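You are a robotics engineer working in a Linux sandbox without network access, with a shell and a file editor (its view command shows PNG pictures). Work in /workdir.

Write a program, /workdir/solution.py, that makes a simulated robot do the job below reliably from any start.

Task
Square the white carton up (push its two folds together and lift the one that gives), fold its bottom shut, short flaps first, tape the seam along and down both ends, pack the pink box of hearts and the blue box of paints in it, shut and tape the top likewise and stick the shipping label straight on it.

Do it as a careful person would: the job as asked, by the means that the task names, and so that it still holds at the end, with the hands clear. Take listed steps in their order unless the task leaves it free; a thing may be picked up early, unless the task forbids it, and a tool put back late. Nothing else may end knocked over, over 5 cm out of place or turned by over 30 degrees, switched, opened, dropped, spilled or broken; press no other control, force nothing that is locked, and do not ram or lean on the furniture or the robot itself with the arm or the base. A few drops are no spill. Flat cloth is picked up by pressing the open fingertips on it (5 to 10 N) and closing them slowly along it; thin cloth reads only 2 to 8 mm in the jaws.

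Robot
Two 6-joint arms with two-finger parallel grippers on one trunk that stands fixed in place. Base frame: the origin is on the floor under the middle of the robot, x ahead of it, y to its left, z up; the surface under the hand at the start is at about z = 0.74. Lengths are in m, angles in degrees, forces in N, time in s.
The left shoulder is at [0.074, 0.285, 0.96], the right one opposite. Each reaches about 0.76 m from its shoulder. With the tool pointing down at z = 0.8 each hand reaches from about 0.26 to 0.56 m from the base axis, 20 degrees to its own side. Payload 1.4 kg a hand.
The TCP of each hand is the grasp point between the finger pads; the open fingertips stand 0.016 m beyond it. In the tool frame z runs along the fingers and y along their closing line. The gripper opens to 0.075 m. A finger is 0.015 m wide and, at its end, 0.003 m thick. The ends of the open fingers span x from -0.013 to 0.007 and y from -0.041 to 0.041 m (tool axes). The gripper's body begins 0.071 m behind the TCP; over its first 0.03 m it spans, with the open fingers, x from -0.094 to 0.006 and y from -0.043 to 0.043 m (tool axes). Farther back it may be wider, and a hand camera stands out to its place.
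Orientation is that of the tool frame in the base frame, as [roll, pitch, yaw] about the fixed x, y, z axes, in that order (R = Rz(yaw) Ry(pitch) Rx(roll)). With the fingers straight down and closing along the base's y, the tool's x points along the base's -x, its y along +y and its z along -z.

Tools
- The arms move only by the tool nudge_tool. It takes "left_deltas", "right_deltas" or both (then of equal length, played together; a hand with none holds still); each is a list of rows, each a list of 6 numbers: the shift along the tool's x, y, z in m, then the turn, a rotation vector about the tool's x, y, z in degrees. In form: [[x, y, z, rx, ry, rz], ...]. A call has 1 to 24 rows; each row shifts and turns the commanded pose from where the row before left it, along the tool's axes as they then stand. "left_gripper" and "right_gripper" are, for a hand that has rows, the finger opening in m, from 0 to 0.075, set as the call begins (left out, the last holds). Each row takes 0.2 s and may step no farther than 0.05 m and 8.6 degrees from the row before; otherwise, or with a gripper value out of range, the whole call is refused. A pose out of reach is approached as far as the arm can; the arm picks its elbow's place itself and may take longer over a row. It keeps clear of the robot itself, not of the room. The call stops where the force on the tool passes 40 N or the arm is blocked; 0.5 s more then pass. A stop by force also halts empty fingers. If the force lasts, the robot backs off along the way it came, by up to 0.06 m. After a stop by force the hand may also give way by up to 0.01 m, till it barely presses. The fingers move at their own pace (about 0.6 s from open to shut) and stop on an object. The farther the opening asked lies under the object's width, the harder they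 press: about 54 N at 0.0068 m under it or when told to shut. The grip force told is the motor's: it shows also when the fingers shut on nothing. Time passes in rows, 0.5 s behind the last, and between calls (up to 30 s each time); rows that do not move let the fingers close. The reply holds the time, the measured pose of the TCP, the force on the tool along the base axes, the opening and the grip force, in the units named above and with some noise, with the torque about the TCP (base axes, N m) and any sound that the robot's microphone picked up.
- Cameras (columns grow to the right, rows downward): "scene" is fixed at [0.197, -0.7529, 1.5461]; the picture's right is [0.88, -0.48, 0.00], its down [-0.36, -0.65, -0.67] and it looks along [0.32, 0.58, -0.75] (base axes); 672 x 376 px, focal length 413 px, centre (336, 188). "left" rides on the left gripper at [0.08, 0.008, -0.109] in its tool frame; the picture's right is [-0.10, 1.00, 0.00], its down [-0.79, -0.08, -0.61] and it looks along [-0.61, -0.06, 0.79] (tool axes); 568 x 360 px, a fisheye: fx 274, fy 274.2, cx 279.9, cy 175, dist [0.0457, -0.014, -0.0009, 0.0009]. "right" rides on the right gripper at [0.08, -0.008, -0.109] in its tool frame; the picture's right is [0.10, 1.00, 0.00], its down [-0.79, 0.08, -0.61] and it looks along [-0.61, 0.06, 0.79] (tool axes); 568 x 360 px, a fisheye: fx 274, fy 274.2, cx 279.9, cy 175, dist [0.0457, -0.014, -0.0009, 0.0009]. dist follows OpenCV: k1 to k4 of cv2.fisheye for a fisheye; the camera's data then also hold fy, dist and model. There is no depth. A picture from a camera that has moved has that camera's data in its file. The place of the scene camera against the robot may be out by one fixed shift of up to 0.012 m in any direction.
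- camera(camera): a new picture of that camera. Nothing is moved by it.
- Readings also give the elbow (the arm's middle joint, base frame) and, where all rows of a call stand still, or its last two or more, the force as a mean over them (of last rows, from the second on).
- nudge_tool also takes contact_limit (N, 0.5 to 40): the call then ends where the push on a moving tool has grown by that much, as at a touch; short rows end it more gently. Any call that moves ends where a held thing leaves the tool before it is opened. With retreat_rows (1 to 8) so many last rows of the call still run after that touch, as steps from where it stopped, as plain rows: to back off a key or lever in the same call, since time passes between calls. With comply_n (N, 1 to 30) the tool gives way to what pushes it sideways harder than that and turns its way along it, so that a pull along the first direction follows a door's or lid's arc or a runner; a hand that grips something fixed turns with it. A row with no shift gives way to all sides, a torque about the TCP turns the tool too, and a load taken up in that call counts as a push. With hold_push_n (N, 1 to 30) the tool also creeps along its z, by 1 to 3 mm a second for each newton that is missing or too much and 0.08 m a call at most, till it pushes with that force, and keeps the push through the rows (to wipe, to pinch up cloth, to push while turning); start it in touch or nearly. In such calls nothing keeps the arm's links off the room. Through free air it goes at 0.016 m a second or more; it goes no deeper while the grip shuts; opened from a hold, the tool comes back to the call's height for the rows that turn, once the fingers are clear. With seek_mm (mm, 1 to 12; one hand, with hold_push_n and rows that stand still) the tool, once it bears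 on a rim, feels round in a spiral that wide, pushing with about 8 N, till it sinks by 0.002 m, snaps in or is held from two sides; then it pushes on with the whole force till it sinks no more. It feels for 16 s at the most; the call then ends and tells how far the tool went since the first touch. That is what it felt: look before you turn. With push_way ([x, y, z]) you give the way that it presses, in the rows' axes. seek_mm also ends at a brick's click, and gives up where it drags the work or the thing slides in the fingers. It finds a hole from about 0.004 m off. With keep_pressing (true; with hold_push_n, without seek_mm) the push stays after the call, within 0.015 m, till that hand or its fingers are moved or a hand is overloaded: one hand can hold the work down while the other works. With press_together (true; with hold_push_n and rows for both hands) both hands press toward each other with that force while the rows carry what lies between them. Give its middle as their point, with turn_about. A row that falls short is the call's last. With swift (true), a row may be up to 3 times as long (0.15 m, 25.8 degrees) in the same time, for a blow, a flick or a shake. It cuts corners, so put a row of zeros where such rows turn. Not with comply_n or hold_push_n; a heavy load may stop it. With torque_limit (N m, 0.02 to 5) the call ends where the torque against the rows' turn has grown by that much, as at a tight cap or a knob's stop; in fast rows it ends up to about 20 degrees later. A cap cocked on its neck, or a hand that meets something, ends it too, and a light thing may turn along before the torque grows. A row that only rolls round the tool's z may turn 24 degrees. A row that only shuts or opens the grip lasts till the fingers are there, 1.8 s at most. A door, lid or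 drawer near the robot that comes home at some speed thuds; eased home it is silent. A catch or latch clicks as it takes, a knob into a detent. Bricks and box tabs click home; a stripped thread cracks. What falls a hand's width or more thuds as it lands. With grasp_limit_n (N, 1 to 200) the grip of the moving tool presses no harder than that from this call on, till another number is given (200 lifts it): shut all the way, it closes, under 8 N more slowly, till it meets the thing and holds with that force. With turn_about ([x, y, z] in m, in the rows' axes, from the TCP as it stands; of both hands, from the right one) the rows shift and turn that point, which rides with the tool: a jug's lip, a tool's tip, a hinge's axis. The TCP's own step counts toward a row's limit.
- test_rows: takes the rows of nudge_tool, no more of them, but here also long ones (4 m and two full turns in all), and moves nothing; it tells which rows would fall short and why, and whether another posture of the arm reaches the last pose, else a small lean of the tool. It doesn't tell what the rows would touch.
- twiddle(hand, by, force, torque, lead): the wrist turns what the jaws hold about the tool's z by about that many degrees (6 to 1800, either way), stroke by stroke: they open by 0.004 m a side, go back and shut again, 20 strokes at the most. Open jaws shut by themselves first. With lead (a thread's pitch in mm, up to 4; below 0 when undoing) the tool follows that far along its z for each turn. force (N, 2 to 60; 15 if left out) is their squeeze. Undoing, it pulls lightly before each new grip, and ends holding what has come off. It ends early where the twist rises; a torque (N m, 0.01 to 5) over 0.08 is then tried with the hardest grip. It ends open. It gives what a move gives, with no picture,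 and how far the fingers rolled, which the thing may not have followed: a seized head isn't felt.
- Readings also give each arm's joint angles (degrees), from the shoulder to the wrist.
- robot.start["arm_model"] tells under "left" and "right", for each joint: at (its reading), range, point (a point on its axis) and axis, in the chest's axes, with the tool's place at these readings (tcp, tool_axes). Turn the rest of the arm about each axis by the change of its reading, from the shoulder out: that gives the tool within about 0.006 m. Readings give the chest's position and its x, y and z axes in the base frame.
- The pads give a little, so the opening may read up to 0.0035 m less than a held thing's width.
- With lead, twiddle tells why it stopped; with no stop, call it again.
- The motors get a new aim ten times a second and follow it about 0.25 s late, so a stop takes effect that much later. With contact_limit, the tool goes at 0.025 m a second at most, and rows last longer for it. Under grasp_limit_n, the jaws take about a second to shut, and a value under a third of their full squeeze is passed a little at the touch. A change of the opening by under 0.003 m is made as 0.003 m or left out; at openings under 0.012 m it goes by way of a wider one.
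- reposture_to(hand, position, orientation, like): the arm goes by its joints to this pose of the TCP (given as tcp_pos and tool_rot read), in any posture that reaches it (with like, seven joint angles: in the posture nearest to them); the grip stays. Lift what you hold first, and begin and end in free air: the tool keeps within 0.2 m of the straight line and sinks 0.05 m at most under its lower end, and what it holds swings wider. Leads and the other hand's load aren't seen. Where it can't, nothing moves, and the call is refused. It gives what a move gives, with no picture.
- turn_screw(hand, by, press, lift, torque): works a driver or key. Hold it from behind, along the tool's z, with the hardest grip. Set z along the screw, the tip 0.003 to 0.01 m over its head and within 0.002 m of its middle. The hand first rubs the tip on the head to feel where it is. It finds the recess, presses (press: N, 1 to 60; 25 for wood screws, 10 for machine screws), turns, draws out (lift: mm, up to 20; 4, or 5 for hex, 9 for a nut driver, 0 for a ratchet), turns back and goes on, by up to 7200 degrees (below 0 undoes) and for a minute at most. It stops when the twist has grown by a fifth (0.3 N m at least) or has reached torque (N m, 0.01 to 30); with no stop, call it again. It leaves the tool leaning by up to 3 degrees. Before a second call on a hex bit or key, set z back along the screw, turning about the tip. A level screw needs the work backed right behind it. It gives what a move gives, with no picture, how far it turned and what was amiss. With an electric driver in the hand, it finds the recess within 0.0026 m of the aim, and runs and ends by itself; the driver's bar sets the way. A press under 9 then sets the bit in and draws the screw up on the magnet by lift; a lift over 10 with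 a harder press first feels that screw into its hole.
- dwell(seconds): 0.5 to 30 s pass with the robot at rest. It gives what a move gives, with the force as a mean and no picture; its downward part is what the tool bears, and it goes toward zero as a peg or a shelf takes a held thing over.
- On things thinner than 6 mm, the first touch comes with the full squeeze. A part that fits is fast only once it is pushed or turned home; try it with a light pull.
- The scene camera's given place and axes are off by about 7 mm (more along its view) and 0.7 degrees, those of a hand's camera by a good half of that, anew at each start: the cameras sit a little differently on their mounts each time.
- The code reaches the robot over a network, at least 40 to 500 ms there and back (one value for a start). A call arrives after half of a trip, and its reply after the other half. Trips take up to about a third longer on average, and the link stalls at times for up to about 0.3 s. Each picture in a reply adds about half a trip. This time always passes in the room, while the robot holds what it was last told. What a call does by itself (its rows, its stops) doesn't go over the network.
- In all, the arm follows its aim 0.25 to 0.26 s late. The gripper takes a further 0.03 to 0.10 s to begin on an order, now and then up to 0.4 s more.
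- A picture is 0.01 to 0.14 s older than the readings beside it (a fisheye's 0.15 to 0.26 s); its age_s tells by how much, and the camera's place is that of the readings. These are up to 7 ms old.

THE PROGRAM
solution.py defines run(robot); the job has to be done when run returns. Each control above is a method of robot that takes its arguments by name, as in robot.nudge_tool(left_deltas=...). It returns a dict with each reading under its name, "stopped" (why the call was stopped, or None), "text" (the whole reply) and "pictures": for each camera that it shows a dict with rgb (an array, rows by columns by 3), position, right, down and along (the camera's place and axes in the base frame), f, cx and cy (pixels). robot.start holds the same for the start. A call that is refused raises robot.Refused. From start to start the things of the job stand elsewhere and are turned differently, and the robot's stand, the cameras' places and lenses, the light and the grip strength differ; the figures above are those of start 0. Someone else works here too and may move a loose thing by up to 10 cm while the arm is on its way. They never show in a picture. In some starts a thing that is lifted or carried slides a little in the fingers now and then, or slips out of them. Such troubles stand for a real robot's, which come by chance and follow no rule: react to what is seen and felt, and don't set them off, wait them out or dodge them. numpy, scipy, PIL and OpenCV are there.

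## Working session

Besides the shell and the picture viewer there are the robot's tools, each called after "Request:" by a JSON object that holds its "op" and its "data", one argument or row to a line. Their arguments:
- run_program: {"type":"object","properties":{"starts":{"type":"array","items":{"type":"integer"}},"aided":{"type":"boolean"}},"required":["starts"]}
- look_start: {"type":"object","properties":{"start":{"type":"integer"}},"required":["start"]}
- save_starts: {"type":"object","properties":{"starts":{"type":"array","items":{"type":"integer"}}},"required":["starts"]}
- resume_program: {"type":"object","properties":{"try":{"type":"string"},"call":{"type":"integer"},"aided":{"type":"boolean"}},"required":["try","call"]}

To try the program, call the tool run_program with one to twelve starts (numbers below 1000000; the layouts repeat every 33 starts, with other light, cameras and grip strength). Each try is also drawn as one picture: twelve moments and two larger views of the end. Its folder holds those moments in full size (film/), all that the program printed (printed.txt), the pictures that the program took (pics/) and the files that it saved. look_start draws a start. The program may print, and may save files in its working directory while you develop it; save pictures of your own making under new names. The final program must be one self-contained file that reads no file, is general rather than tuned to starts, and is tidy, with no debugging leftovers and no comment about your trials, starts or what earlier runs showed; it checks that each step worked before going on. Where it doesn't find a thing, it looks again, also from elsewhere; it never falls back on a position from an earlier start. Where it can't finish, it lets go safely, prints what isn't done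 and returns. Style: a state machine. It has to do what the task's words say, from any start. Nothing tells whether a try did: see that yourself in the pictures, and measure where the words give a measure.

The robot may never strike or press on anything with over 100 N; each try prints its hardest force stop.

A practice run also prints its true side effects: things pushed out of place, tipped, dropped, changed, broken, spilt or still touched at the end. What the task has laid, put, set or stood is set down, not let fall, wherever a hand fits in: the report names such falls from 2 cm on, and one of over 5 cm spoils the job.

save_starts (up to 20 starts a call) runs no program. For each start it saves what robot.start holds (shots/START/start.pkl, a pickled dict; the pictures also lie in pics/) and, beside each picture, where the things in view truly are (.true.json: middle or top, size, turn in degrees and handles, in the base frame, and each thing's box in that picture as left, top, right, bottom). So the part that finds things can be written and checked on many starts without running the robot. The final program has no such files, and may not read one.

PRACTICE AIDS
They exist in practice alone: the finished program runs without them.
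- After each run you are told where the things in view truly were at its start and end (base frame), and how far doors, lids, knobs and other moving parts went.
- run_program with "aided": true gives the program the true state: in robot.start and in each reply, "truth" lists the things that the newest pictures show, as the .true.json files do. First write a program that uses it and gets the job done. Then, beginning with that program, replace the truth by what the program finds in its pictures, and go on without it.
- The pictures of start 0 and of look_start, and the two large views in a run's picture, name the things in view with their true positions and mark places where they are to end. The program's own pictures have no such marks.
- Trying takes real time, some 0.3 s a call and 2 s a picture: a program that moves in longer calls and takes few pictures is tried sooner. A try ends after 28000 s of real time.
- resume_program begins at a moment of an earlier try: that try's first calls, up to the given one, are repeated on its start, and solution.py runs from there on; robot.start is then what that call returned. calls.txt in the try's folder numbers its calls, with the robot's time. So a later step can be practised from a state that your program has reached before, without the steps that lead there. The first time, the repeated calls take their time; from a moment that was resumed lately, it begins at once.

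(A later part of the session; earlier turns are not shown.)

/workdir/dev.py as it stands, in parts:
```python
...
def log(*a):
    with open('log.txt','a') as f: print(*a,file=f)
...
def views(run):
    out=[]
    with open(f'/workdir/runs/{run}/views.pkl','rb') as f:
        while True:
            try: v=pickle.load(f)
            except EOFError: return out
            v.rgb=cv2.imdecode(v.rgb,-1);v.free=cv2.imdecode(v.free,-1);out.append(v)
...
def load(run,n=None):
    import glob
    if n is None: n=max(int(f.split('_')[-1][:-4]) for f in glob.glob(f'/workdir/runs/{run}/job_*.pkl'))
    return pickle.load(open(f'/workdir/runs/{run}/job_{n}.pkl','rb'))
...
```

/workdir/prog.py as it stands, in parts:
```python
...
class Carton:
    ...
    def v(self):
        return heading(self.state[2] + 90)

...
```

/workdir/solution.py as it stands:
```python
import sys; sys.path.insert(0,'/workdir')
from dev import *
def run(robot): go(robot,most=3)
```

```bash
cd /workdir && sed -n 1,75p src/c_vision.py; grep -n "class Block" -B2 -A32 src/a_geometry.py; cat src/f_carton.py
```

```text
# ---------------------------------------------------------------- pictures and calibration

def camera_axes(picture):
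    return frame(vec(*picture['along']), vec(*picture['right']))


class View:
    """A picture, its camera, and the spheres of the arms that may hide things in it."""

    def __init__(self, camera, picture, arms):
        self.camera, self.rgb, self.arms = camera, np.ascontiguousarray(picture['rgb']), arms
        self.position, self.axes = vec(*picture['position']), camera_axes(picture)
        self.focal = vec(picture['f'], picture.get('fy', picture['f']))
        self.centre = vec(picture['cx'], picture['cy'])
        self.lens = np.r_[picture['dist'][::-1], 1] if picture.get('model') == 'fisheye' else None
        self.size = vec(*self.rgb.shape[1::-1])
        self.read = self.q = None
        self.free = self.free_pixels()

    def project(self, points):
        local = (points - self.position) @ self.axes
        if self.lens is None:
            return self.centre + self.focal * local[..., :2] / np.maximum(local[..., 2:], 1e-3)
        radius = np.maximum(norm(local[..., :2]), 1e-9)
        angle = np.minimum(np.arctan2(radius, local[..., 2]), 1.5)
        return self.centre + self.focal * local[..., :2] * (angle * np.polyval(self.lens, angle ** 2) / radius)[..., None]

    def local_rays(self, pixels):
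        flat = (pixels - self.centre) / self.focal
        if self.lens is None:
            return unit(np.concatenate([flat, np.ones_like(flat[..., :1])], -1))
        radius = angle = norm(flat)[..., None]
        for _ in range(6):
            angle = radius / np.polyval(self.lens, angle ** 2)
        return np.concatenate([unit(flat) * np.sin(angle), np.cos(angle)], -1)

    def on_plane(self, pixels, z):
        rays = self.local_rays(pixels) @ self.axes.T
        return self.position + rays * (z - self.position[2]) / np.minimum(rays[..., 2:], -1e-3)

    def free_pixels(self):
        """A mask of the pixels that show neither the arms nor the rim of the lens."""
        width, height = self.size.astype(int)
        pixels = np.stack(np.meshgrid(np.arange(1.5, width, 4), np.arange(1.5, height, 4)), -1)
        rays = self.local_rays(pixels)
        middles = (self.arms[:, :3] - self.position) @ self.axes
        apart = norm(middles) > 0.045
        middles, radii = middles[apart], self.arms[apart, 3] + 0.002 + 0.006 * (norm(middles[apart]) > 0.25)
        along = rays @ middles.T
        hidden = ((along > 0) & (norm(middles) ** 2 - along ** 2 < radii ** 2)).any(-1)
        if self.lens is not None:
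            hidden |= rays[..., 2] < cos(60)
        return cv2.resize((~hidden).astype(np.uint8), (width, height), interpolation=cv2.INTER_NEAREST)

    def sample(self, image, pixels):
        """Values of an image of this view at pixels of any shape; 0 outside of it."""
        flat = pixels.reshape(-1, 2).astype(np.float32)
        padded = np.pad(flat, ((0, -len(flat) % 256), (0, 0))).reshape(-1, 256, 2)
        values = cv2.remap(image, padded, None, cv2.INTER_LINEAR).reshape(-1, *image.shape[2:])
        return values[:len(flat)].reshape(*pixels.shape[:-1], *image.shape[2:])

    def shows(self, points):
        return self.sample(self.free, self.project(points)) > 0


def table_grid(z, step):
    return np.stack([*np.meshgrid(np.arange(0.1, 0.9, step), np.arange(-0.8, 0.6, step)), ], -1) @ [X, Y] + z * Z


def features(view):
    """Pixels and descriptors of marks, found in the picture as it is and as seen from straight above."""
    sift = cv2.SIFT_create(900, contrastThreshold=0.012, enable_precise_upscale=True)
    grey = cv2.cvtColor(view.rgb, cv2.COLOR_RGB2GRAY)
89-
90-@dataclass
91:class Block:
92-    """An upright box: its middle, its size and the bearing of its first side."""
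93-    middle: np.ndarray
94-    size: np.ndarray
95-    bearing: float = 0.0
96-
97-    def distance(self, points):
98-        local = np.abs((points - self.middle) @ turn(Z, self.bearing)) - self.size / 2
99-        return norm(np.maximum(local, 0)) + np.minimum(local.max(-1), 0)
100-
101-    def corners(self):
102-        signs = np.array(list(product((-0.5, 0.5), repeat=3)))
103-        return self.middle + (signs * self.size) @ turn(Z, self.bearing).T
104-
105-
106-def bounding(points, bearing):
107-    local = points.reshape(-1, 3) @ turn(Z, bearing)
108-    return Block(turn(Z, bearing) @ (local.min(0) + local.max(0)) / 2, np.ptp(local, axis=0), bearing)
109-
110-
111-def cheapest(plans, failure):
112-    """The plan with the least cost, which is its first item, without that cost."""
113-    best = min(plans, key=lambda plan: plan[0], default=[np.inf])
114-    if not np.isfinite(best[0]):
115-        raise Setback(failure)
116-    return best[1:]
117-
118-
119-def refine(cost, start, low, high, random):
120-    """The values between two bounds that cost least, sought by ever narrower random trials, and their cost."""
121-    best, spread = start, (high - low) / 6
122-    for _ in range(14):
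123-        trials = np.vstack([best, np.clip(best + spread * random.normal(size=(40, len(start))), low, high)])


# ---------------------------------------------------------------- the opened carton

HALF_LENGTH, HALF_WIDTH = LENGTH / 2 + CARD, WIDTH / 2 + CARD
RIM_HEIGHT = {'lying': TABLE + 2 * HALF_WIDTH, 'bottom up': TABLE + LONG_FLAP + HEIGHT + 0.002,
              'upright': TABLE + HEIGHT + 0.003}
# How the four upper flaps stand at each stage of the closing.
ALL_UP, SHORT_IN, HALF_IN, ALL_IN, SHUT = vec((0, 0, 0, 0), (60, 60, 0, 0), (85, 85, 24, 24), (88, 88, 46, 46), (90,) * 4)


@dataclass
class Carton:
    """The carton as a tube: lying on its front wall, standing on its top flaps, or upright.

    Its state is x, y, the bearing of u (along the seam, to the robot's right), the angle from u to the end walls,
    and how far the upper flaps are folded in: right, left (the short ones), back and front (the long ones).
    """
    stance: str
    state: np.ndarray

    @property
    def u(self):
        return heading(self.state[2])

    @property
    def v(self):
        return heading(self.state[2] + 90)

    @property
    def rim(self):
        return at_height(self.state, RIM_HEIGHT[self.stance])

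    @property
    def flaps(self):
        return self.state[4:]

    def at(self, along, across=0.0, up=0.0):
        return self.rim + along * self.u + across * self.v + up * Z

    def folded(self, flaps):
        return replace(self, state=np.r_[self.state[:4], flaps])

    def variants(self):
        """The ways it may be after a step that was broken off."""
        if self.stance == 'lying':
            return [replace(self, state=np.r_[self.state[:3], corner, ALL_UP]) for corner in (4, 25, 50, 70, 88, 110)]
        return [self.folded(flaps) for flaps in (ALL_UP, SHORT_IN * vec(0, 1, 0, 0), SHORT_IN, HALF_IN, ALL_IN, SHUT)]

    def strip(self, start, end):
        """Rows of points across the carton, along a line between two places given from the middle of its rim."""
        return self.rim + np.linspace(start, end, 50)[:, None] + np.linspace(-0.056, 0.056, 15)[:, None] * self.v

    def shape(self, state):
        long, short = HALF_LENGTH * X, HALF_WIDTH * heading(state[3])
        walls = [(long, short, SHORT_FLAP, CARD), (-long, -short, SHORT_FLAP, CARD),
                 (short, -long, LONG_FLAP, 0), (-short, long, LONG_FLAP, 0)]
        faces, depth = [], HEIGHT + 0.003
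        for (middle, half, flap, drop), fold in zip(walls, state[4:]):
            inward, hinge = unit(np.cross(Z, half)), half - 0.006 * unit(half) * (0.6 + drop / CARD)
            faces += [quad(middle - drop * Z, half, (drop - depth) * Z),
                      quad(middle - drop * Z, hinge, flap * (cos(fold) * Z + sin(fold) * inward))]
            if self.stance != 'upright':
                faces.append(quad(middle - depth * Z, hinge, (drop - flap + 0.001) * Z))
        if self.stance == 'upright':
            faces.append(quad(-short - depth * Z, long, 2 * short))
        if self.stance == 'lying':
            return posed((faces + short + depth / 2 * Z) @ turn(X, -90) + TABLE * Z, state)
        return posed(faces + RIM_HEIGHT[self.stance] * Z, state)

def unbroken_tape(views, strip, outward):
    """The share of a strip before the first gap in its tape, which is browner than the card on either side."""
    taped = np.zeros(len(strip), bool)
    for view in views:
        if unit(view.position - strip.mean((0, 1))) @ outward > 0.3:
            red, _, blue = np.moveaxis(view.sample(np.float32(view.rgb), view.project(strip)) + 6, -1, 0)
            brown = np.where(view.shows(strip), np.log(red / blue), np.nan)
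            taped |= brown[:, 6:9].min(1) > np.fmin.reduce(brown[:, [0, 1, -2, -1]], 1) + 0.22
    return np.argmax(np.r_[np.convolve(taped, np.ones(7), 'valid') == 0, np.zeros(6), 1]) / len(strip)


def tape_lengths(carton, views):
    """The length of tape down the right wall, along the seam and down the left wall."""
    end, down = HALF_LENGTH * carton.u, -0.08 * Z
    lines = [(end, end + down, carton.u), (0.96 * end, -0.96 * end, Z), (-end, down - end, -carton.u)]
    return vec(*(norm(b - a) * unbroken_tape(views, carton.strip(a, b), outward) for a, b, outward in lines))
```

```bash
cd /workdir && grep "fit " runs/092_start38/log.txt | head -12 | cut -c1-150; echo; ./lg 576 640 092_start43 | grep -E "fit|==|peel" | cut -c1-170 | head -24; cat > t29.py <<'E'
from dev import *
V=views('092_start38');print(len(V))
W=[v for v in V if v.n<30]
ims=[cv2.resize(v.rgb[...,::-1],(426,270)) for v in W[:19]]
ims=[ims[k] for k in (0,1,2,3,12,13,16,18)]
cv2.imwrite('v/a.png',np.vstack([np.hstack(ims[:4]),np.hstack(ims[4:])]))
E
python3 t29.py
```

```text
   fit white lrlrlr s0.18 [361, -205, 172] +- [1.0, 0.7, 0.5]
   fit white lrlrlr s0.19 [355, -201, -9] +- [0.9, 0.8, 0.6]
   fit white lrlrlr s0.18 [353, -214, 176] +- [0.7, 0.8, 0.5]
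   fit white lrlrlr s0.20 [352, -202, -9] +- [0.7, 0.8, 0.5]
   fit white lrlrlr s0.18 [353, -214, 176] +- [0.7, 0.8, 0.4]
   fit white lrlrlr s0.20 [353, -202, -8] +- [0.7, 0.7, 0.4]
   fit white lrlrlr s0.18 [353, -213, 176] +- [0.7, 0.7, 0.4]
   fit white lrlrlr s0.19 [353, -201, -9] +- [0.7, 0.7, 0.4]
   fit white lrlrlr s0.18 [353, -214, 176] +- [0.6, 0.7, 0.4]
   fit white lrlrlr s0.19 [354, -202, -9] +- [0.7, 0.7, 0.4]
   fit white lrlrlr s0.20 [339, -198, 169] +- [1.0, 0.9, 0.5]
   fit white lrlrlr s0.19 [336, -194, -11] +- [0.9, 1.0, 0.5]

   fit card sllr s0.75 [449,-107,-88,91,90,90,90,88] +- [0.2,0.5,0.2,0.5]
== #576 1374s peel_label
#577 peel:2355 r e[-1 2 1] 0d F[0 0 -1] R3 g75 |525 -114 792 y-89 t90 L705 195 815 y-57 t0 z[0.814,0.816]
   fit white ll s0.99 [694,205,33] +- [0.8,0.8,1.3]
#582 peel:2363 l e[3 0 -1] 0d F[-2 0 1] R3 g30 |525 -114 792 y-89 t90 L705 195 815 y-57 t0 z[0.814,0.816]
   fit white sl s0.65 [703,229,-63] +- [1.7,1.4,2.6]
   fit white ll s0.35 [688,216,60] +- [1.3,1.3,1.9]
   fit white lll s0.75 [694,210,34] +- [0.7,0.8,1.4]
#592 peel:2363 l e[0 0 -2] 1d F[0 0 0] R3 g30 |525 -114 792 y-89 t90 L705 195 815 y-57 t0 z[0.814,0.816]
   fit white sl s0.48 [691,209,-75] +- [1.9,1.8,3.1]
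   fit white sll s0.47 [690,216,-69] +- [1.9,1.2,2.6]
   fit white slll s0.44 [698,205,-66] +- [1.3,1.2,2.2]
   fit white sllll s0.96 [693,204,33] +- [0.7,0.6,1.0]
   fit white ll s0.45 [677,227,35] +- [1.1,1.3,2.3]
   fit white lll s0.49 [678,228,34] +- [0.8,1.0,1.8]
   fit white llll s0.50 [678,228,33] +- [0.8,0.8,1.5]
   fit white lllll s0.98 [695,204,34] +- [0.5,0.5,0.9]
#613 peel:2363 l e[-4 4 -2] 1d F[0 0 0] R3 g30 |525 -114 792 y-89 t90 L705 195 815 y-57 t0 z[0.814,0.816]
   fit white sl s0.47 [696,207,-72] +- [3.2,1.8,4.1]
   fit white sll s0.46 [679,211,70] +- [1.1,1.5,1.8]
   fit white slll s0.47 [680,212,74] +- [1.0,1.1,1.7]
   fit white sllll s0.45 [682,211,76] +- [0.9,0.9,1.5]
   fit white slllll s0.46 [679,213,73] +- [0.8,0.9,1.5]
!! SETBACK Setback the label was not found [('peel_label',2604),('peel',2364),('still_at',1482),('find',1477)]
96
```

View /workdir/v/a.png

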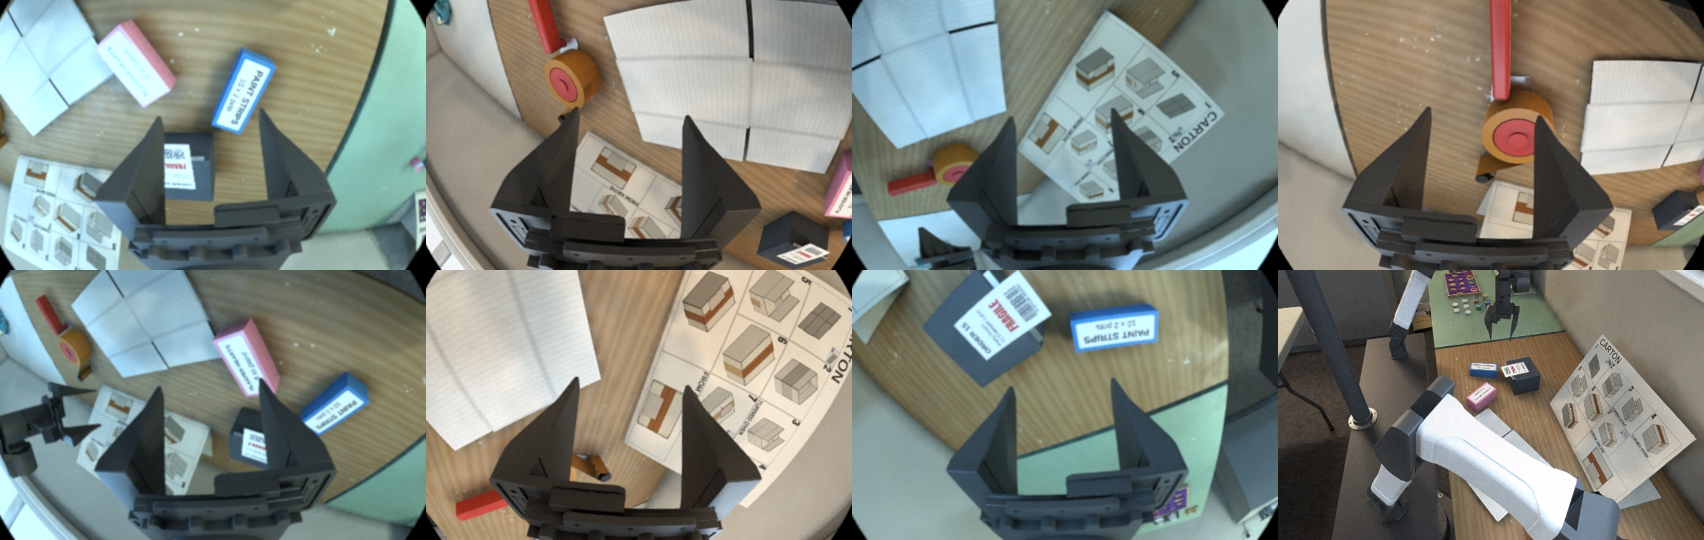

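```bash
cd /workdir && cat > t29.py <<'E'
from dev import *
import glob
def wc(px):
    px=np.float32(px)+6;m=np.median(np.log(px[:,[0,2]]/px[:,[1]]),0);return m
for d in sorted(glob.glob('runs/092_*'))[:12]:
    run=d[5:];V=[]
    with open(d+'/views.pkl','rb') as f:
        for _ in range(19):
            v=pickle.load(f);v.rgb=cv2.imdecode(v.rgb,-1);v.free=cv2.imdecode(v.free,-1);V.append(v)
    o=run[-2:]
    T=None
    for cam in('left','right','scene'):
        W=[v for v in V if v.camera==cam];a=[];b=[]
        for v in W:
            im=cv2.GaussianBlur(v.rgb,(0,0),1.5);px=im[v.free>0][::7];px=px[px.max(1)<250]
            lo=px.min(1);a.append(wc(px[lo>=np.percentile(lo,93)]))
            if cam!='scene': b.append(wc(im[290:330,220:340].reshape(-1,3)))
        a=np.array(a);o+=f" | {cam[0]} wp{np.median(a,0).round(2)}±{a.std(0).round(2)}"
        if b: b=np.array(b);o+=f" fg{np.median(b,0).round(2)}±{b.std(0).round(2)}"
    print(o.replace('0.','.'))
E
python3 t29.py
```

```text
33 | l wp[-.04 -.02]±[.05 .06] fg[ .   -.05]±[.03 .06] | r wp[-.05  .04]±[.02 .02] fg[ .   -.03]±[.02 .03] | s wp[-.04  .02]±[. .]
36 | l wp[-.03  .01]±[.02 .03] fg[ .02 -.03]±[.03 .05] | r wp[-.03 -.02]±[.01 .01] fg[ .03 -.08]±[.02 .02] | s wp[-.07  .05]±[. .]
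38 | l wp[-.2   .05]±[.02 .03] fg[-.19  .05]±[.04 .05] | r wp[-.   -.02]±[.02 .02] fg[ .07 -.11]±[.02 .02] | s wp[ .02 -.05]±[. .]
39 | l wp[-.02 -.02]±[.04 .07] fg[ .05 -.1 ]±[.04 .06] | r wp[-.03  .  ]±[.03 .03] fg[ .02 -.06]±[.02 .03] | s wp[-.06  .01]±[. .]
40 | l wp[-.04 -.05]±[.04 .05] fg[-.02 -.06]±[.03 .05] | r wp[-.06  .  ]±[.02 .02] fg[ .02 -.09]±[.02 .03] | s wp[-.03 -.01]±[. .]
41 | l wp[-.04  .01]±[.03 .04] fg[ .02 -.06]±[.05 .06] | r wp[-.06  .01]±[.03 .03] fg[ .06 -.12]±[.03 .04] | s wp[-.08  .06]±[. .]
42 | l wp[-.02  .01]±[.02 .02] fg[ .02 -.02]±[.04 .06] | r wp[-.03  .02]±[.02 .02] fg[ .02 -.02]±[.02 .03] | s wp[-.05  .01]±[. .]
43 | l wp[ .   -.02]±[.03 .03] fg[ .05 -.1 ]±[.05 .07] | r wp[-.08  .01]±[.01 .  ] fg[ .04 -.12]±[.03 .03] | s wp[-.01 -.04]±[. .]
44 | l wp[-.01 -.05]±[.03 .05] fg[ .07 -.16]±[.05 .07] | r wp[-.04 -.03]±[.03 .04] fg[ .09 -.18]±[.02 .03] | s wp[-.01 -.04]±[. .]
45 | l wp[ .02 -.04]±[.02 .03] fg[ .08 -.11]±[.05 .07] | r wp[-.07  .03]±[.02 .01] fg[ .   -.06]±[.02 .03] | s wp[-.08  .01]±[. .]
46 | l wp[-.04 -.03]±[.02 .03] fg[-.05 -.01]±[.02 .04] | r wp[-.06  .01]±[.02 .02] fg[ .   -.06]±[.02 .03] | s wp[-.08  .03]±[. .]
47 | l wp[-.  .]±[.02 .03] fg[ .08 -.11]±[.07 .08] | r wp[-.07  .02]±[.03 .03] fg[ .04 -.08]±[.02 .02] | s wp[-.09  .04]±[. .]
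```

```bash
cd /workdir && cat src/i_opening.py; ./lg 138 166 092_start39 | cut -c1-190
```

```text
# ---------------------------------------------------------------- opening and moving the carton

SHEET_PRESS = 7
FRONT_CORNER = vec(-0.013, 0, 0.016)  # of the fingertips
SPAN = WIDTH + CARD / 2
LYING_CLAMP = (50, 15, -15)


def in_step(*poses):
    """Ways for both hands, from poses of both."""
    return {name: [pose[name] for pose in poses] for name in SIDES}


def clamp(side, middle, u, dip, splay, roll, out=0.0, force=0.0):
    """A shut hand points at its end wall, splayed toward a direction that dips below the horizontal."""
    inward, toward = side * u, cos(dip) * np.cross(Z, u) - sin(dip) * Z
    R = frame(cos(splay) * inward + sin(splay) * toward, toward) @ turn(Z, -side * roll)
    return Aim(middle - (HALF_LENGTH + out) * inward, R, force=force * (inward + 0.05 * Z))


class Handling:
    """Slides, opens, stands up and turns over the carton."""

    def __init__(self, scene):
        self.scene, self.rig = scene, scene.rig
        self.left, self.right = self.rig.left, self.rig.right

    def depth_of_work(self, size, y, best):
        """How far ahead a footprint lies clear of the feeder, as near to the best depth as may be."""
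        def cost(x):
            room = self.scene.room(posed(outline(size), vec(x, y, -90)), ('sheet', 'carton', 'gun', *BOXES)).min()
            return abs(x - best) + 5 * max(0.012 - room, 0)

        return min(np.arange(0.34, 0.48, 0.005), key=cost)

    def sheet_goal(self):
        return vec(self.depth_of_work(vec(0.46, SHEET[1]), -0.02, max(0.43, self.scene.front + 0.11)), -0.075, -90)

    def sheet_lies_well(self):
        off = self.scene.places['sheet'] - self.sheet_goal()
        return -0.03 < off[0] < 0.01 and abs(off[1]) < 0.025 and abs(wrap(off[2])) < 6

    def closing_place(self, stance):
        """Where both arms can fold and tape; nearer the robot, that is farther to the right."""
        x = self.depth_of_work(vec(0.22, 0.16), -0.09, max(0.445, self.scene.front + 0.085))
        return vec(x, 0.75 * (x - 0.45) - (0.1 if stance == 'upright' else 0.066), 90 * (x - 0.45) - 88.5)

    def turning_place(self):
        return vec(self.depth_of_work(vec(0.22, 0.26), 0, max(0.43, self.scene.front + 0.11)), 0, -90)

    def packing_place(self):
        return vec(max(0.38, self.scene.front + 0.065), 0.02, -90)

    def presses(self, arm, points):
        """Fingertips on the sheet at these points, as upright as the arm's reach allows, or None."""
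        for lean in (5, 11, 17, 22):
            aims = [Aim(point, arm.leaning(point, lean)) for point in points]
            if arm.margin(*aims, aims[0].by(0.03 * Z)) > 8 and min(p[0] for p in points) > self.scene.front + 0.02:
                return aims
        return None

    def stroke(self, start, end):
        """Ways for the hands that take the sheet from one place to another; one hand cannot turn it."""
        places = np.linspace(start, end, 4)

        def way(arm, offset):
            return self.presses(arm, [at_height(place, TABLE + 0.009) + turn(Z, place[2] - start[2]) @ offset
                                      for place in places])

        across = 0.09 * heading(90 - (end[2] - start[2]) / 2)
        ways = {name: way(arm, arm.side * across) for name, arm in self.rig.arms.items()}
        if all(ways.values()):
            return ways
        for lead, (name, arm) in product((0, 0.04, 0.08), self.rig.arms.items()) if end[2] == start[2] else ():
            aims = way(arm, lead * unit((end - start) * LEVEL))
            if aims:
                return {name: aims}
        return None

    def next_stroke(self, goal):
        start = self.scene.places['sheet']
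        points = outline(SHEET)

        def cost(end):
            way = np.array([posed(points, place) for place in np.linspace(start, end, 7)])
            room = self.scene.room(way, ['sheet']).min(1)
            return (abs(wrap(end[2] - goal[2])) / 100 + norm((end - goal)[:2])
                    + 30 * np.maximum(min(0.012, room[0]) - room, 0).max())

        turning = np.clip(wrap(goal[2] - start[2]), -45, 45)
        ends = [vec(goal[0] + dx, goal[1] + dy, start[2] + share * turning) for dx, dy, share in
                product(np.arange(-0.06, 0.07, 0.03), np.arange(-0.12, 0.07, 0.03), (1, 0.5, 0))]
        for end in sorted(ends, key=cost):
            ways = self.stroke(start, end)
            if ways:
                return ways, end
        raise Setback('the flat carton is out of reach')

    def slide_sheet(self, goal):
        rig, start = self.rig, self.scene.places['sheet']
        ways, end = self.next_stroke(goal)
        rig.travel(**{name: ways[name][0].by(0.03 * Z) if name in ways else rest(name) for name in SIDES},
                   jaws=dict.fromkeys(SIDES, 0))
        if not self.scene.still_at('sheet', start, 0.015, rig.arms.values()):
            return
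        rig.move(**{name: way[0].by(0.01 * Z) for name, way in ways.items()})
        rig.move(**{name: way[0].pushing(-SHEET_PRESS * Z) for name, way in ways.items()}, gain=0)
        rig.move(**{name: [aim.pushing(2 * unit(aim.p - way[0].p) - SHEET_PRESS * Z, Z) for aim in way[1:]]
                    for name, way in ways.items()}, times=3, step=0.015)
        rig.move(**{name: rig.arms[name].here().by(0.06 * Z) for name in ways}, free=True)
        self.scene.note('sheet', end)
        self.scene.find('sheet', rig.arms.values())

    def stop(self, carton, tilt, out):
        """The left fingertips on the table beside the left fold."""
        return Aim(at_height(carton.at(-HALF_LENGTH - out), TABLE + 0.002), tool(carton.state[2], tilt, -90))

    def set_down(self, **aims):
        """Sets fingertips straight down on the table; gives where they stand."""
        self.rig.move(**{name: aim.by(0.007 * Z) for name, aim in aims.items()}, times=2)
        self.rig.move(**aims, gain=0)
        self.rig.move(**{name: aim.pushing(-3 * Z) for name, aim in aims.items()}, gain=0)
        return [self.rig.arms[name].here(aim.at) for name, aim in aims.items()]

    def lift_fold(self):
        """Pushes the two folds together and lifts the right one. Gives the tube, or None if the sheet has moved."""
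        rig, tilt = self.rig, 22
        for _ in range(3):
            place = self.scene.places['sheet']
            tube = Carton('lying', np.r_[place - (WIDTH / 2) * heading(place[2]), 25, ALL_UP])
            u, stop = tube.u, self.stop(tube, 38, 0.007)
            poke = Aim(at_height(tube.at(HALF_LENGTH + WIDTH + 0.012), TABLE + 0.02 * sin(tilt)),
                       tool(place[2] + 180, tilt), FRONT_CORNER)
            rig.travel(stop.by(0.04 * Z), poke.by(0.04 * Z), jaws={'left': 0, 'right': 0.06})
            if self.scene.still_at('sheet', place, 0.004, rig.arms.values()):
                break
            if not self.sheet_lies_well():
                return None
        else:
            raise Setback('the flat carton does not keep still')
        stop, poke = self.set_down(left=stop, right=poke)
        rig.move(right=poke.by(0.001 * Z), gain=0)
        rig.move(stop.pushing(-3 * Z), poke.by(0.001 * Z - 0.02 * u).pushing(-2 * u), gain=0.3, step=0.01)
        rig.move(stop.pushing(5 * u - 3 * Z), self.right.aim.pushing(-8 * u, u), gain=0.3, times=2)
        hinge = self.right.point(FRONT_CORNER) - SPAN * u
        self.scene.forget('sheet')
        self.scene.note_carton(tube)
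        for angle, push in ((3, 10), (5, 14), (7, 18), (11, 19), (18, 17), (28, 12), (42, 7), (58, 4), (76, 2.5)):
            outward, onward = cos(angle) * u + sin(angle) * Z, cos(angle) * Z - sin(angle) * u
            rig.move(stop.pushing(max(push * cos(angle) - 2, 0) * u - 3 * Z),
                     Aim(hinge + SPAN * outward, poke.R, poke.at, 0.7 * onward - push * outward, outward),
                     gain=0.4, step=0.012, angle=3)
        rig.move(stop, [replace(poke, p=hinge + radius * (cos(angle) * u + sin(angle) * Z))
                        for angle, radius in ((58, SPAN), (40, SPAN + 0.01), (32, SPAN + 0.05))], free=True)
        rig.move(left=stop.by(0.03 * Z - 0.02 * u), free=True)
        return tube

    def over_bend(self, tube):
        """Leans the tube over so far that it springs back square. The right jaws straddle its upper corner."""
        rig, u, start = self.rig, tube.u, tube.state[3]
        hinge, gap, tilt = at_height(tube.at(HALF_LENGTH - CARD / 2), TABLE + CARD / 2), 0.05, 30

        def corner(angle, out=0.0, press=0.0):
            behind = gap * (cos(tilt) + sin(tilt) * cos(max(angle, 60)) / sin(max(angle, 60)))
            p = hinge + SPAN * (cos(angle) * u + sin(angle) * Z) + (CARD / 2 + out - behind) * u
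            return Aim(p + (0.006 * (press == 0) + out) * Z, tool(tube.state[2] + 180, tilt, 90), TIP + gap / 2 * Y,
                       -press * Z)

        stop = self.stop(tube, 50, 0.006)
        rig.travel(stop.by(0.04 * Z - 0.02 * u), corner(start, 0.035), jaws={'left': 0, 'right': gap})
        stop = self.set_down(left=stop)[0].pushing(-3 * Z)
        rig.move(right=corner(start, 0.008))
        for angles in np.array_split(np.linspace(start, 108, 12), 3):
            rig.move(right=[corner(angle) for angle in angles], gain=0.5, step=0.015)
        rig.move(right=corner(110, press=3), gain=0.3)
        rig.move(left=[stop.pushing(ZERO).by(0.006 * Z - 0.012 * u), stop.pushing(ZERO).by(0.03 * Z - 0.12 * u)],
                 free=True)
        for angle in (120, 130, 137):
            rig.move(right=corner(angle, press=3), gain=0.4, step=0.012)
        rig.move(right=[corner(angle) for angle in (125, 110, 95, 80)] + [corner(76, 0.04)], free=True, step=0.02)
        return replace(tube, state=np.r_[tube.state[:3], 84, ALL_UP])

    def suited(self, arm, middles, axes, poses):
        """Poses of the clamp, changed as little as an arm needs on a way; they turn the carton just as far."""
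        def changed(first_dip, last_dip, splay, roll):
            dips = np.linspace(first_dip, last_dip, len(poses))
            return poses + np.c_[dips, np.full(len(poses), splay), roll - dips]

        def cost(change):
            aims = [clamp(arm.side, middles[k], axes[k], *pose) for k, pose in enumerate(changed(*change))
                    if k in (0, 1, len(poses) // 2, len(poses) - 2, len(poses) - 1)]
            room = self.rig.room(arm.spheres(np.array([arm.solve(aim)[0] for aim in aims]), 0), ['carton']).min()
            return max(11 - arm.margin(*aims), 0) / 4 + 100 * max(0.008 - room, 0) + norm(change / reach) / 2

        reach = vec(35, 35, 4, 50)
        poses = changed(*refine(cost, np.zeros(4), -reach, reach, self.rig.random)[0])
        if arm.margin(*(clamp(arm.side, *place, *pose) for *place, pose in zip(middles, axes, poses))) < -5:
            raise Setback('the carton is out of reach')
        return poses

    def tumble(self, carton, grasp, poses, goal, height, lift):
        """Lifts the carton by its end walls, turns it through poses of the clamp, and sets it down as the goal."""
        rig, landing, last = self.rig, at_height(goal.state, height), len(poses) + 1
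        shares = np.r_[0, np.linspace(0, 1, len(poses)), 1][:, None]
        middles, axes = grasp + shares * (landing - grasp), unit(carton.u + shares * (goal.u - carton.u))
        middles[1:last, 2] = height + lift
        poses = {name: self.suited(arm, middles, axes, np.vstack([poses[0], poses, poses[-1]]))
                 for name, arm in rig.arms.items()}

        def both(k, out, force=0.0, up=0.0, splay=0.0):
            return {name: clamp(side, middles[k] + up * Z, axes[k], *poses[name][k] + splay * Y, out, force)
                    for name, side in SIDES.items()}

        rig.travel(**both(0, 0.025, up=0.01, splay=10), jaws=dict.fromkeys(SIDES, 0))
        rig.move(**both(0, 0.01), times=2)
        for force in (3, 7):
            rig.move(**both(0, 0, force), gain=0)
        out = norm(self.left.point() - self.right.point()) / 2 - HALF_LENGTH
        if abs(out) > 0.012:
            raise Setback('the carton is not between the hands')
        self.scene.carton_to_be = goal
        rig.move(**both(1, out, 7), gain=0, step=0.015)
        for first in range(2, last, 5):
            rig.move(**in_step(*(both(k, out, 7) for k in range(first, min(first + 5, last)))), gain=0, step=0.015)
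        for up in (0.012, -0.008):
            rig.move(**both(last, out, 7, up), gain=0, step=0.015)
        rig.move(**both(last, 0.01), free=True)
        rig.move(**in_step(both(last, 0.03), both(last, 0.05, up=0.03, splay=12)), free=True)
        self.scene.carton_to_be = carton
        self.scene.note_carton(goal)
        return goal

    def stand_up(self, tube):
        """Stands the lying tube on its top flaps, which point away from the robot."""
        place = self.closing_place('bottom up')
        if place[0] > self.turning_place()[0] + 0.02:
            place = self.turning_place() - 0.04 * Y
        return self.tumble(tube, at_height(tube.at(HALF_WIDTH * cos(tube.state[3])), TABLE + HALF_WIDTH),
                           np.linspace(LYING_CLAMP, (65, 15, 61), 11), Carton('bottom up', np.r_[place, tube.state[3:]]),
                           TABLE + SHEET[1] / 2 + 0.002, 0.033)

    def turn_over(self, carton):
        return self.tumble(carton, carton.at(0, 0, -0.07), np.linspace((37, 15, 10), (70, 15, 153), 21),
                           Carton('upright', np.r_[self.packing_place(), 90, ALL_UP]), TABLE + 0.073, 0.082)

    def shift(self, carton, place):
        lying = carton.stance == 'lying'
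        grasp = carton.at(0, 0, -HALF_WIDTH if lying else -0.03)
        return self.tumble(carton, grasp, np.full((2, 3), LYING_CLAMP if lying else (65, 15, 95)),
                           replace(carton, state=np.r_[place, carton.state[3:]]), grasp[2], 0.014)
   fit card slr s0.86 [371,10,-95,82,0,0,0,0] +- [0.5,0.5,0.3,0.3]
== #138 216s square_up
== #138 216s stand_up
#140 tumble:2010 r e[1 -11 -6] 1d F[14 19 -11] R2 g0 BW=98 |362 5 742 y-95 t0
#141 tumble:2010 l e[-5 2 -5] 1d F[1 -2 -1] R2 g0 BW=98 |362 5 742 y-95 t0
#142 tumble:2011 l e[1 1 -2] 1d F[-1 0 0] R2 g0 r e[5 -10 -4] 1d F[10 16 -4] R2 g0 BW=98 |362 5 742 y-95 t0
#143 tumble:2011 l e[1 0 1] 1d F[-1 0 0] R1 g0 r e[-4 -6 -2] 1d F[13 22 -7] R2 g0 BW=98 |362 5 742 y-95 t0
#144 tumble:2013 l e[-5 0 0] 1d F[1 -6 -1] R5 g0 r e[6 -2 3] 1d F[12 24 -6] R6 g0 BW=98 |367 6 742 y-94 t0
#145 tumble:2013 l e[-3 -1 1] 1d F[-1 -7 0] R6 g0 r e[3 -3 5] 1d F[13 28 -6] R7 g0 BW=95 |366 0 743 y-95 t1
#146 tumble:2018 l e[-3 0 -2] 1d F[0 -8 1] R6 g0 r e[8 -1 8] 2d F[12 28 -5] R6 g0 BW=93 |367 -2 824 y-93 t2
#147 tumble:2020 l e[-6 -1 -1] 1d F[0 -8 0] R8 g0 r e[7 -1 -12] 3d F[6 19 -1] R7 g0 BW=92 |306 -15 838 y-92 t46
#148 tumble:2020 l e[-5 0 1] 1d F[0 -8 0] R9 g0 r e[6 0 -15] 4d F[6 18 -2] R5 g0 BW=95 Ft=3 |293 -33 850 y-90 t58
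#149 tumble:2022 l e[-7 2 0] 2d F[2 -10 1] R11 g0 r e[7 1 0] 3d F[7 21 -5] R10 g0 BW=101 Ft=10 |292 -29 841 y-89 t61
#150 tumble:2022 l e[1 -2 15] 3d F[0 -9 -4] R11 g0 r e[11 0 3] 3d F[5 21 -6] R9 g0 BW=104 Ft=10 |299 -30 845 y-88 t66
#151 tumble:2023 l e[0 1 0] 0d F[1 -1 0] R3 g0 r e[-6 -10 -2] 2d F[6 11 -4] R1 g0 BW=106 Fb=2 Ft=2 |254 -32 802 y-88 t31
#152 tumble:2024 l e[1 -1 2] 1d F[0 0 0] R2 g0 r e[1 -10 1] 1d F[4 8 -5] R2 g0 BW=106 Fb=2 Ft=2 |254 -32 802 y-88 t31
#153 hover:2089 l e[-1 1 -5] 1d F[-1 1 2] R4 g60 BW=106 Fb=2 Ft=2 |254 -32 802 y-88 t31
#154 hover:2089 r e[4 -11 -4] 1d F[-2 1 4] R3 g60 BW=106 Fb=2 Ft=2 |254 -32 802 y-88 t31
   fit card slr s0.25 [333,-32,-99,79,-1,4,-6,-1] +- [1.0,0.8,0.6,0.6]
   fit card slr s0.26 [336,-32,-97,77,-7,4,-2,-15] +- [1.0,0.9,0.7,0.6]
   fit card slr s0.17 [414,-52,-89,99,-14,0,-7,-1] +- [1.8,0.8,0.9,1.0]
   fit card slr s0.22 [356,-76,-93,94,-11,11,-8,1] +- [1.2,2.1,0.7,1.2]
   fit card slr s0.27 [339,-39,-92,80,4,-5,-5,5] +- [1.2,2.0,0.8,1.0]
   fit card slr s0.27 [360,-40,-108,91,-2,6,-1,-6] +- [0.9,0.6,0.6,0.5]
   fit card slr s0.26 [341,-64,-89,98,11,-7,1,10] +- [0.9,1.0,0.5,0.9]
#159 look_again:1454 l e[-1 0 -1] 1d F[1 0 0] R3 g74 BW=106 Fb=2 Ft=2 |255 -32 802 y-88 t31
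   fit card slrl s0.27 [342,-42,-104,80,0,4,-2,-10] +- [0.7,0.7,0.4,0.4]
   fit card slrl s0.28 [371,-45,-88,63,-4,2,1,8] +- [0.6,0.7,0.3,0.7]
   fit card slrl s0.10 [333,-73,-112,38,-1,-19,-9,1] +- [0.7,1.1,0.5,0.9]
   fit card slrl s0.38 [374,-41,-88,58,13,15,13,4] +- [0.6,0.7,0.3,0.7]
   fit card slrl s0.26 [372,-66,-88,117,-15,-10,34,8] +- [0.4,1.0,0.3,0.6]
   fit card slrl s0.17 [340,3,-74,62,-14,-2,21,-37] +- [0.8,1.2,0.4,1.0]
   fit card slrl s0.20 [348,-22,-77,63,10,10,-5,0] +- [0.9,0.9,0.4,1.0]
   fit card slrl s0.23 [365,-66,-88,81,9,-16,1,2] +- [0.5,1.1,0.3,0.9]
   fit card slrl s0.16 [365,-68,-86,75,-11,3,1,-21] +- [0.8,1.1,0.5,0.9]
   fit card slrl s0.32 [378,-37,-88,54,19,-10,3,-2] +- [0.6,0.7,0.2,0.7]
   fit card slrl s0.34 [372,-45,-88,63,-15,-7,-12,8] +- [0.5,0.7,0.3,0.7]
   fit card slrl s0.33 [371,-45,-88,64,-11,3,1,9] +- [0.5,0.7,0.3,0.6]
   fit card slrl s0.28 [333,-38,-109,84,-5,6,-1,-11] +- [0.8,0.6,0.4,0.6]
   fit card slrl s0.27 [329,-5,-58,102,24,11,-12,-3] +- [0.8,1.0,0.4,0.9]
   fit card slrl s0.27 [353,-60,-81,88,6,9,14,21] +- [0.6,0.9,0.3,0.6]
   fit card slrl s0.28 [366,-59,-88,76,-7,-4,16,-6] +- [0.5,1.1,0.3,0.9]
#162 look_again:1454 r e[4 -10 -6] 1d F[10 10 -3] R1 g74 BW=106 Fb=2 Ft=2 |255 -31 802 y-88 t31
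   fit card slrlr s0.30 [374,-42,-88,58,13,18,14,3] +- [0.5,0.6,0.2,0.6]
   fit card slrlr s0.22 [367,-33,-88,68,4,4,1,2] +- [0.5,0.7,0.3,0.7]
   fit card slrlr s0.24 [300,-36,-88,96,-3,13,28,1] +- [0.7,0.9,0.4,0.8]
   fit card slrlr s0.12 [398,-135,-60,69,7,-12,13,15] +- [0.8,0.9,0.5,1.0]
   fit card slrlr s0.13 [409,-14,-86,104,-4,-17,-3,-24] +- [0.7,0.8,0.4,0.7]
   fit card slrlr s0.15 [373,-51,-84,124,-17,-17,10,-27] +- [0.5,0.9,0.3,0.5]
   fit card slrlr s0.14 [446,-96,-88,137,-12,13,-4,-27] +- [0.7,0.8,0.4,0.9]
   fit card slrlr s0.15 [387,-21,-103,105,3,8,-5,9] +- [0.6,0.7,0.4,0.7]
   fit card slrlr s0.18 [349,-51,-71,109,-8,-8,-1,26] +- [0.5,0.9,0.3,0.6]
   fit card slrlr s0.23 [375,-42,-86,58,6,17,-21,4] +- [0.6,0.7,0.3,0.7]
   fit card slrlr s0.22 [288,-32,-88,134,2,-9,6,-7] +- [0.8,1.0,0.4,0.9]
   fit card slrlr s0.26 [361,-54,-138,98,1,5,44,8] +- [0.5,0.5,0.3,0.5]
   fit card slrlr s0.13 [471,8,-82,34,9,23,-30,-21] +- [0.6,0.8,0.3,0.6]
   fit card slrlr s0.14 [404,-52,-114,95,-33,-1,11,-2] +- [0.5,0.6,0.4,0.5]
   fit card slrlr s0.20 [268,-57,-65,48,2,-1,4,-7] +- [0.6,0.7,0.3,0.7]
   fit card slrlr s0.24 [292,-45,-107,118,-12,28,-16,0] +- [0.6,0.9,0.3,0.8]
   fit card slrlr s0.22 [340,-42,-105,80,7,4,-3,-24] +- [0.5,0.6,0.3,0.4]
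   fit card slrlr s0.31 [371,-45,-87,63,17,3,-26,4] +- [0.4,0.6,0.2,0.5]
   fit card slrlr s0.12 [339,-64,-102,20,-19,-11,-29,-8] +- [0.7,1.0,0.4,1.0]
   fit card slrlr s0.19 [393,-117,-83,144,1,3,-1,-15] +- [0.5,0.7,0.3,0.5]
   fit card slrlr s0.22 [282,-24,-87,126,-3,15,-24,3] +- [0.9,1.0,0.4,0.9]
   fit card slrlr s0.18 [306,-125,-88,91,-3,3,-6,-2] +- [0.7,1.1,0.4,0.9]
   fit card slrlr s0.20 [365,-84,-88,95,-22,8,1,-18] +- [0.4,1.0,0.3,0.8]
   fit card slrlr s0.21 [335,-30,-72,78,-7,6,-4,2] +- [0.5,0.8,0.3,0.8]
#164 look_again:1454 l e[1 0 -4] 1d F[-1 2 2] R2 g74 BW=106 Fb=2 Ft=2 |255 -31 802 y-88 t31
   fit card slrlrl s0.27 [371,-44,-87,63,17,4,-25,3] +- [0.4,0.5,0.2,0.4]
   fit card slrlrl s0.18 [367,-32,-88,69,5,1,1,-1] +- [0.5,0.6,0.3,0.6]
   fit card slrlrl s0.15 [283,20,-124,74,-11,9,4,36] +- [0.6,0.9,0.4,0.5]
   fit card slrlrl s0.14 [423,-95,-99,150,-8,3,0,-14] +- [0.6,0.6,0.3,0.6]
   fit card slrlrl s0.16 [246,-37,-87,64,-37,-4,-3,-12] +- [0.6,0.9,0.3,0.7]
   fit card slrlrl s0.16 [340,-38,-106,78,-7,-32,-21,0] +- [0.5,0.7,0.4,0.5]
   fit card slrlrl s0.16 [349,-85,-88,114,-24,7,-30,12] +- [0.6,0.8,0.3,0.7]
   fit card slrlrl s0.14 [429,-80,-68,88,0,-9,12,1] +- [0.7,0.8,0.4,0.7]
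   fit card slrlrl s0.14 [470,-64,-110,118,-8,20,-36,13] +- [0.9,0.5,0.5,0.7]
   fit card slrlrl s0.13 [300,-8,-96,84,5,36,-3,6] +- [0.7,0.8,0.4,0.7]
   fit card slrlrl s0.18 [370,-10,-77,130,6,-21,42,-18] +- [0.7,0.7,0.4,0.6]
   fit card slrlrl s0.12 [381,-19,-71,86,-8,-12,-26,-7] +- [0.7,0.6,0.4,0.7]
   fit card slrlrl s0.24 [338,-69,-141,68,-19,30,39,-18] +- [0.5,0.7,0.4,0.5]
   fit card slrlrl s0.09 [413,-42,-123,86,-6,-22,-17,0] +- [0.8,0.8,0.5,0.8]
   fit card slrlrl s0.12 [345,-31,-99,114,11,10,-2,3] +- [0.7,0.8,0.4,0.8]
   fit card slrlrl s0.13 [381,-32,-107,84,25,1,-3,5] +- [0.6,0.7,0.4,0.5]
   fit card slrlrl s0.20 [265,-108,-87,76,-10,12,-20,25] +- [0.6,1.0,0.3,0.8]
   fit card slrlrl s0.17 [268,-62,-66,47,-23,9,-1,14] +- [0.6,1.0,0.3,0.9]
   fit card slrlrl s0.11 [361,3,-85,126,22,-5,-32,8] +- [0.8,1.1,0.4,0.7]
   fit card slrlrl s0.20 [318,-36,-90,90,0,25,-4,-14] +- [0.6,0.7,0.3,0.6]
   fit card slrlrl s0.15 [239,25,-87,56,16,-15,-39,-14] +- [0.7,1.2,0.4,0.6]
   fit card slrlrl s0.13 [357,29,-91,28,10,5,-19,16] +- [0.9,0.7,0.4,0.8]
   fit card slrlrl s0.12 [448,37,-105,81,13,-5,5,-18] +- [0.7,0.9,0.5,0.8]
   fit card slrlrl s0.15 [347,-86,-121,62,-8,9,-7,-23] +- [0.5,0.8,0.4,0.4]
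   fit card slrlrl s0.16 [288,-66,-37,24,28,5,22,-13] +- [0.6,0.6,0.3,0.6]
   fit card slrlrl s0.21 [367,-33,-87,69,-13,-35,4,-51] +- [0.4,0.6,0.3,0.5]
   fit card slrlrl s0.15 [483,-54,-104,107,-9,18,18,32] +- [0.7,0.5,0.4,0.5]
   fit card slrlrl s0.13 [404,-12,-58,111,-3,-2,-38,-24] +- [0.7,0.8,0.4,0.7]
   fit card slrlrl s0.13 [410,-13,-87,105,13,-1,-10,30] +- [0.7,0.6,0.4,0.5]
   fit card slrlrl s0.14 [345,17,-78,85,-28,-20,-4,-11] +- [0.7,0.8,0.4,0.7]
   fit card slrlrl s0.13 [361,-99,-82,56,-16,2,32,-6] +- [0.6,0.9,0.3,0.6]
   fit card slrlrl s0.16 [246,-1,-96,114,12,6,-10,-11] +- [0.6,0.8,0.3,0.7]
#166 look_again:1454 r e[3 -12 1] 1d F[6 22 -11] R1 g74 BW=106 Fb=2 Ft=2 |255 -31 801 y-88 t31
```

```bash
cd /workdir && ./lg 66 137 092_start39 | grep -v "fit " | cut -c1-230 | awk 'NR<16 || NR%6==0'; sed -n '/^6[89]\|^7[0-6]/p' runs/092_start39/calls.txt | cut -c1-160
```

```text
#67 slide_sheet:1898 l e[0 -6 4] 1d F[0 1 0] R7 g0 r e[-2 0 -2] 0d F[0 0 1] R1 g0 BW=178
#71 slide_sheet:1902 l e[-3 1 -4] 0d F[0 0 1] R1 g0 r e[-3 1 -3] 0d F[0 0 2] R1 g0 BW=178 |382 -179 742 y-94 t0
#72 slide_sheet:1903 l e[-3 1 3] 0d F[0 0 -7] R10 g0 L58/5 r e[-6 0 2] 1d F[0 0 -8] R12 g0 BW=178 |382 -179 742 y-94 t0
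#73 slide_sheet:1904 l e[6 -17 4] 1d F[0 -1 -4] R7 g0 L56/6 r e[4 -18 2] 1d F[-2 5 -14] R10 g0 BW=178 |310 -28 742 y-90 t0 >> ["left hand out of reach,approached as far as the
!! SETBACK Setback a hand fell short of its way [('place_sheet',2466),('slide_sheet',1904),('move',534),('after_stop',558)]
== #73 125s recover
#75 draw_back:571 l e[2 -8 4] 2d F[0 1 -1] R2 g26 r e[3 1 1] 3d F[-1 0 -6] R3 g26 BW=178 |311 -28 742 y-90 t0
#76 step_clear:587 r e[6 -8 3] 1d F[-1 2 -5] R2 g26 BW=178 |311 -28 742 y-90 t0
#77 step_clear:587 l e[1 -1 2] 0d F[0 0 -1] R3 g26 BW=178 |311 -28 742 y-90 t0
#78 135s recover:2658 l e[0 1 5] 1d F[1 0 -3] R2 g26 r e[3 -9 -3] 0d F[0 1 3] R2 g26 BW=178 |311 -28 742 y-90 t0
== #80 135s clear_work_place
== #80 135s place_sheet
#81 slide_sheet:1898 l e[0 -1 -1] 0d F[0 0 1] R3 g0 r e[4 -13 -3] 0d F[-1 2 -2] R1 g0 BW=178 |311 -28 742 y-90 t0
#85 slide_sheet:1902 l e[-2 2 -2] 1d F[0 0 1] R1 g0 r e[2 -13 -3] 0d F[-1 2 -3] R2 g0 BW=178 |311 -28 742 y-90 t0
#86 slide_sheet:1903 l e[-3 3 1] 1d F[1 0 -7] R12 g0 r e[0 -4 2] 0d F[-1 2 -12] R12 g0 BW=178 |311 -28 742 y-90 t0
#89 slide_sheet:1904 l e[-3 2 1] 1d F[4 1 -9] R10 g0 r e[-11 -5 2] 3d F[5 4 -14] R15 g0 L58/12 BW=178 |356 -12 742 y-94 t0
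#100 set_down:1916 l e[2 -1 0] 1d F[0 1 1] R2 g0 r e[2 -5 2] 0d F[0 3 -9] R3 g59 BW=178 |361 -10 742 y-94 t0
#106 lift_fold:1940 l e[0 1 0] 0d F[0 -5 -2] R6 g0 r e[-1 13 0] 1d F[1 11 -11] R9 g59 L42/6 BW=178 |363 1 742 y-94 t0
#112 lift_fold:1946 l e[1 1 0] 0d F[-1 -9 -2] R9 g0 r e[-1 2 0] 1d F[1 14 -14] R13 g59 L55/9 BW=150 |365 1 742 y-94 t0
== #120 187s square_up
#126 over_bend:1968 r e[4 -12 -2] 0d F[0 8 -8] R2 g50 BW=154 |364 0 742 y-96 t0
#132 over_bend:1975 r e[0 7 5] 2d F[0 6 -9] R4 g50 BW=62 |359 15 742 y-97 t0
68 117.8 s camera
69 118.0 s camera
70 118.2 s camera
71 119.9 s nudge_tool
72 121.7 s nudge_tool
73 125.4 s nudge_tool
74 126.2 s reposture_to
75 127.9 s nudge_tool
76 129.3 s nudge_tool
```

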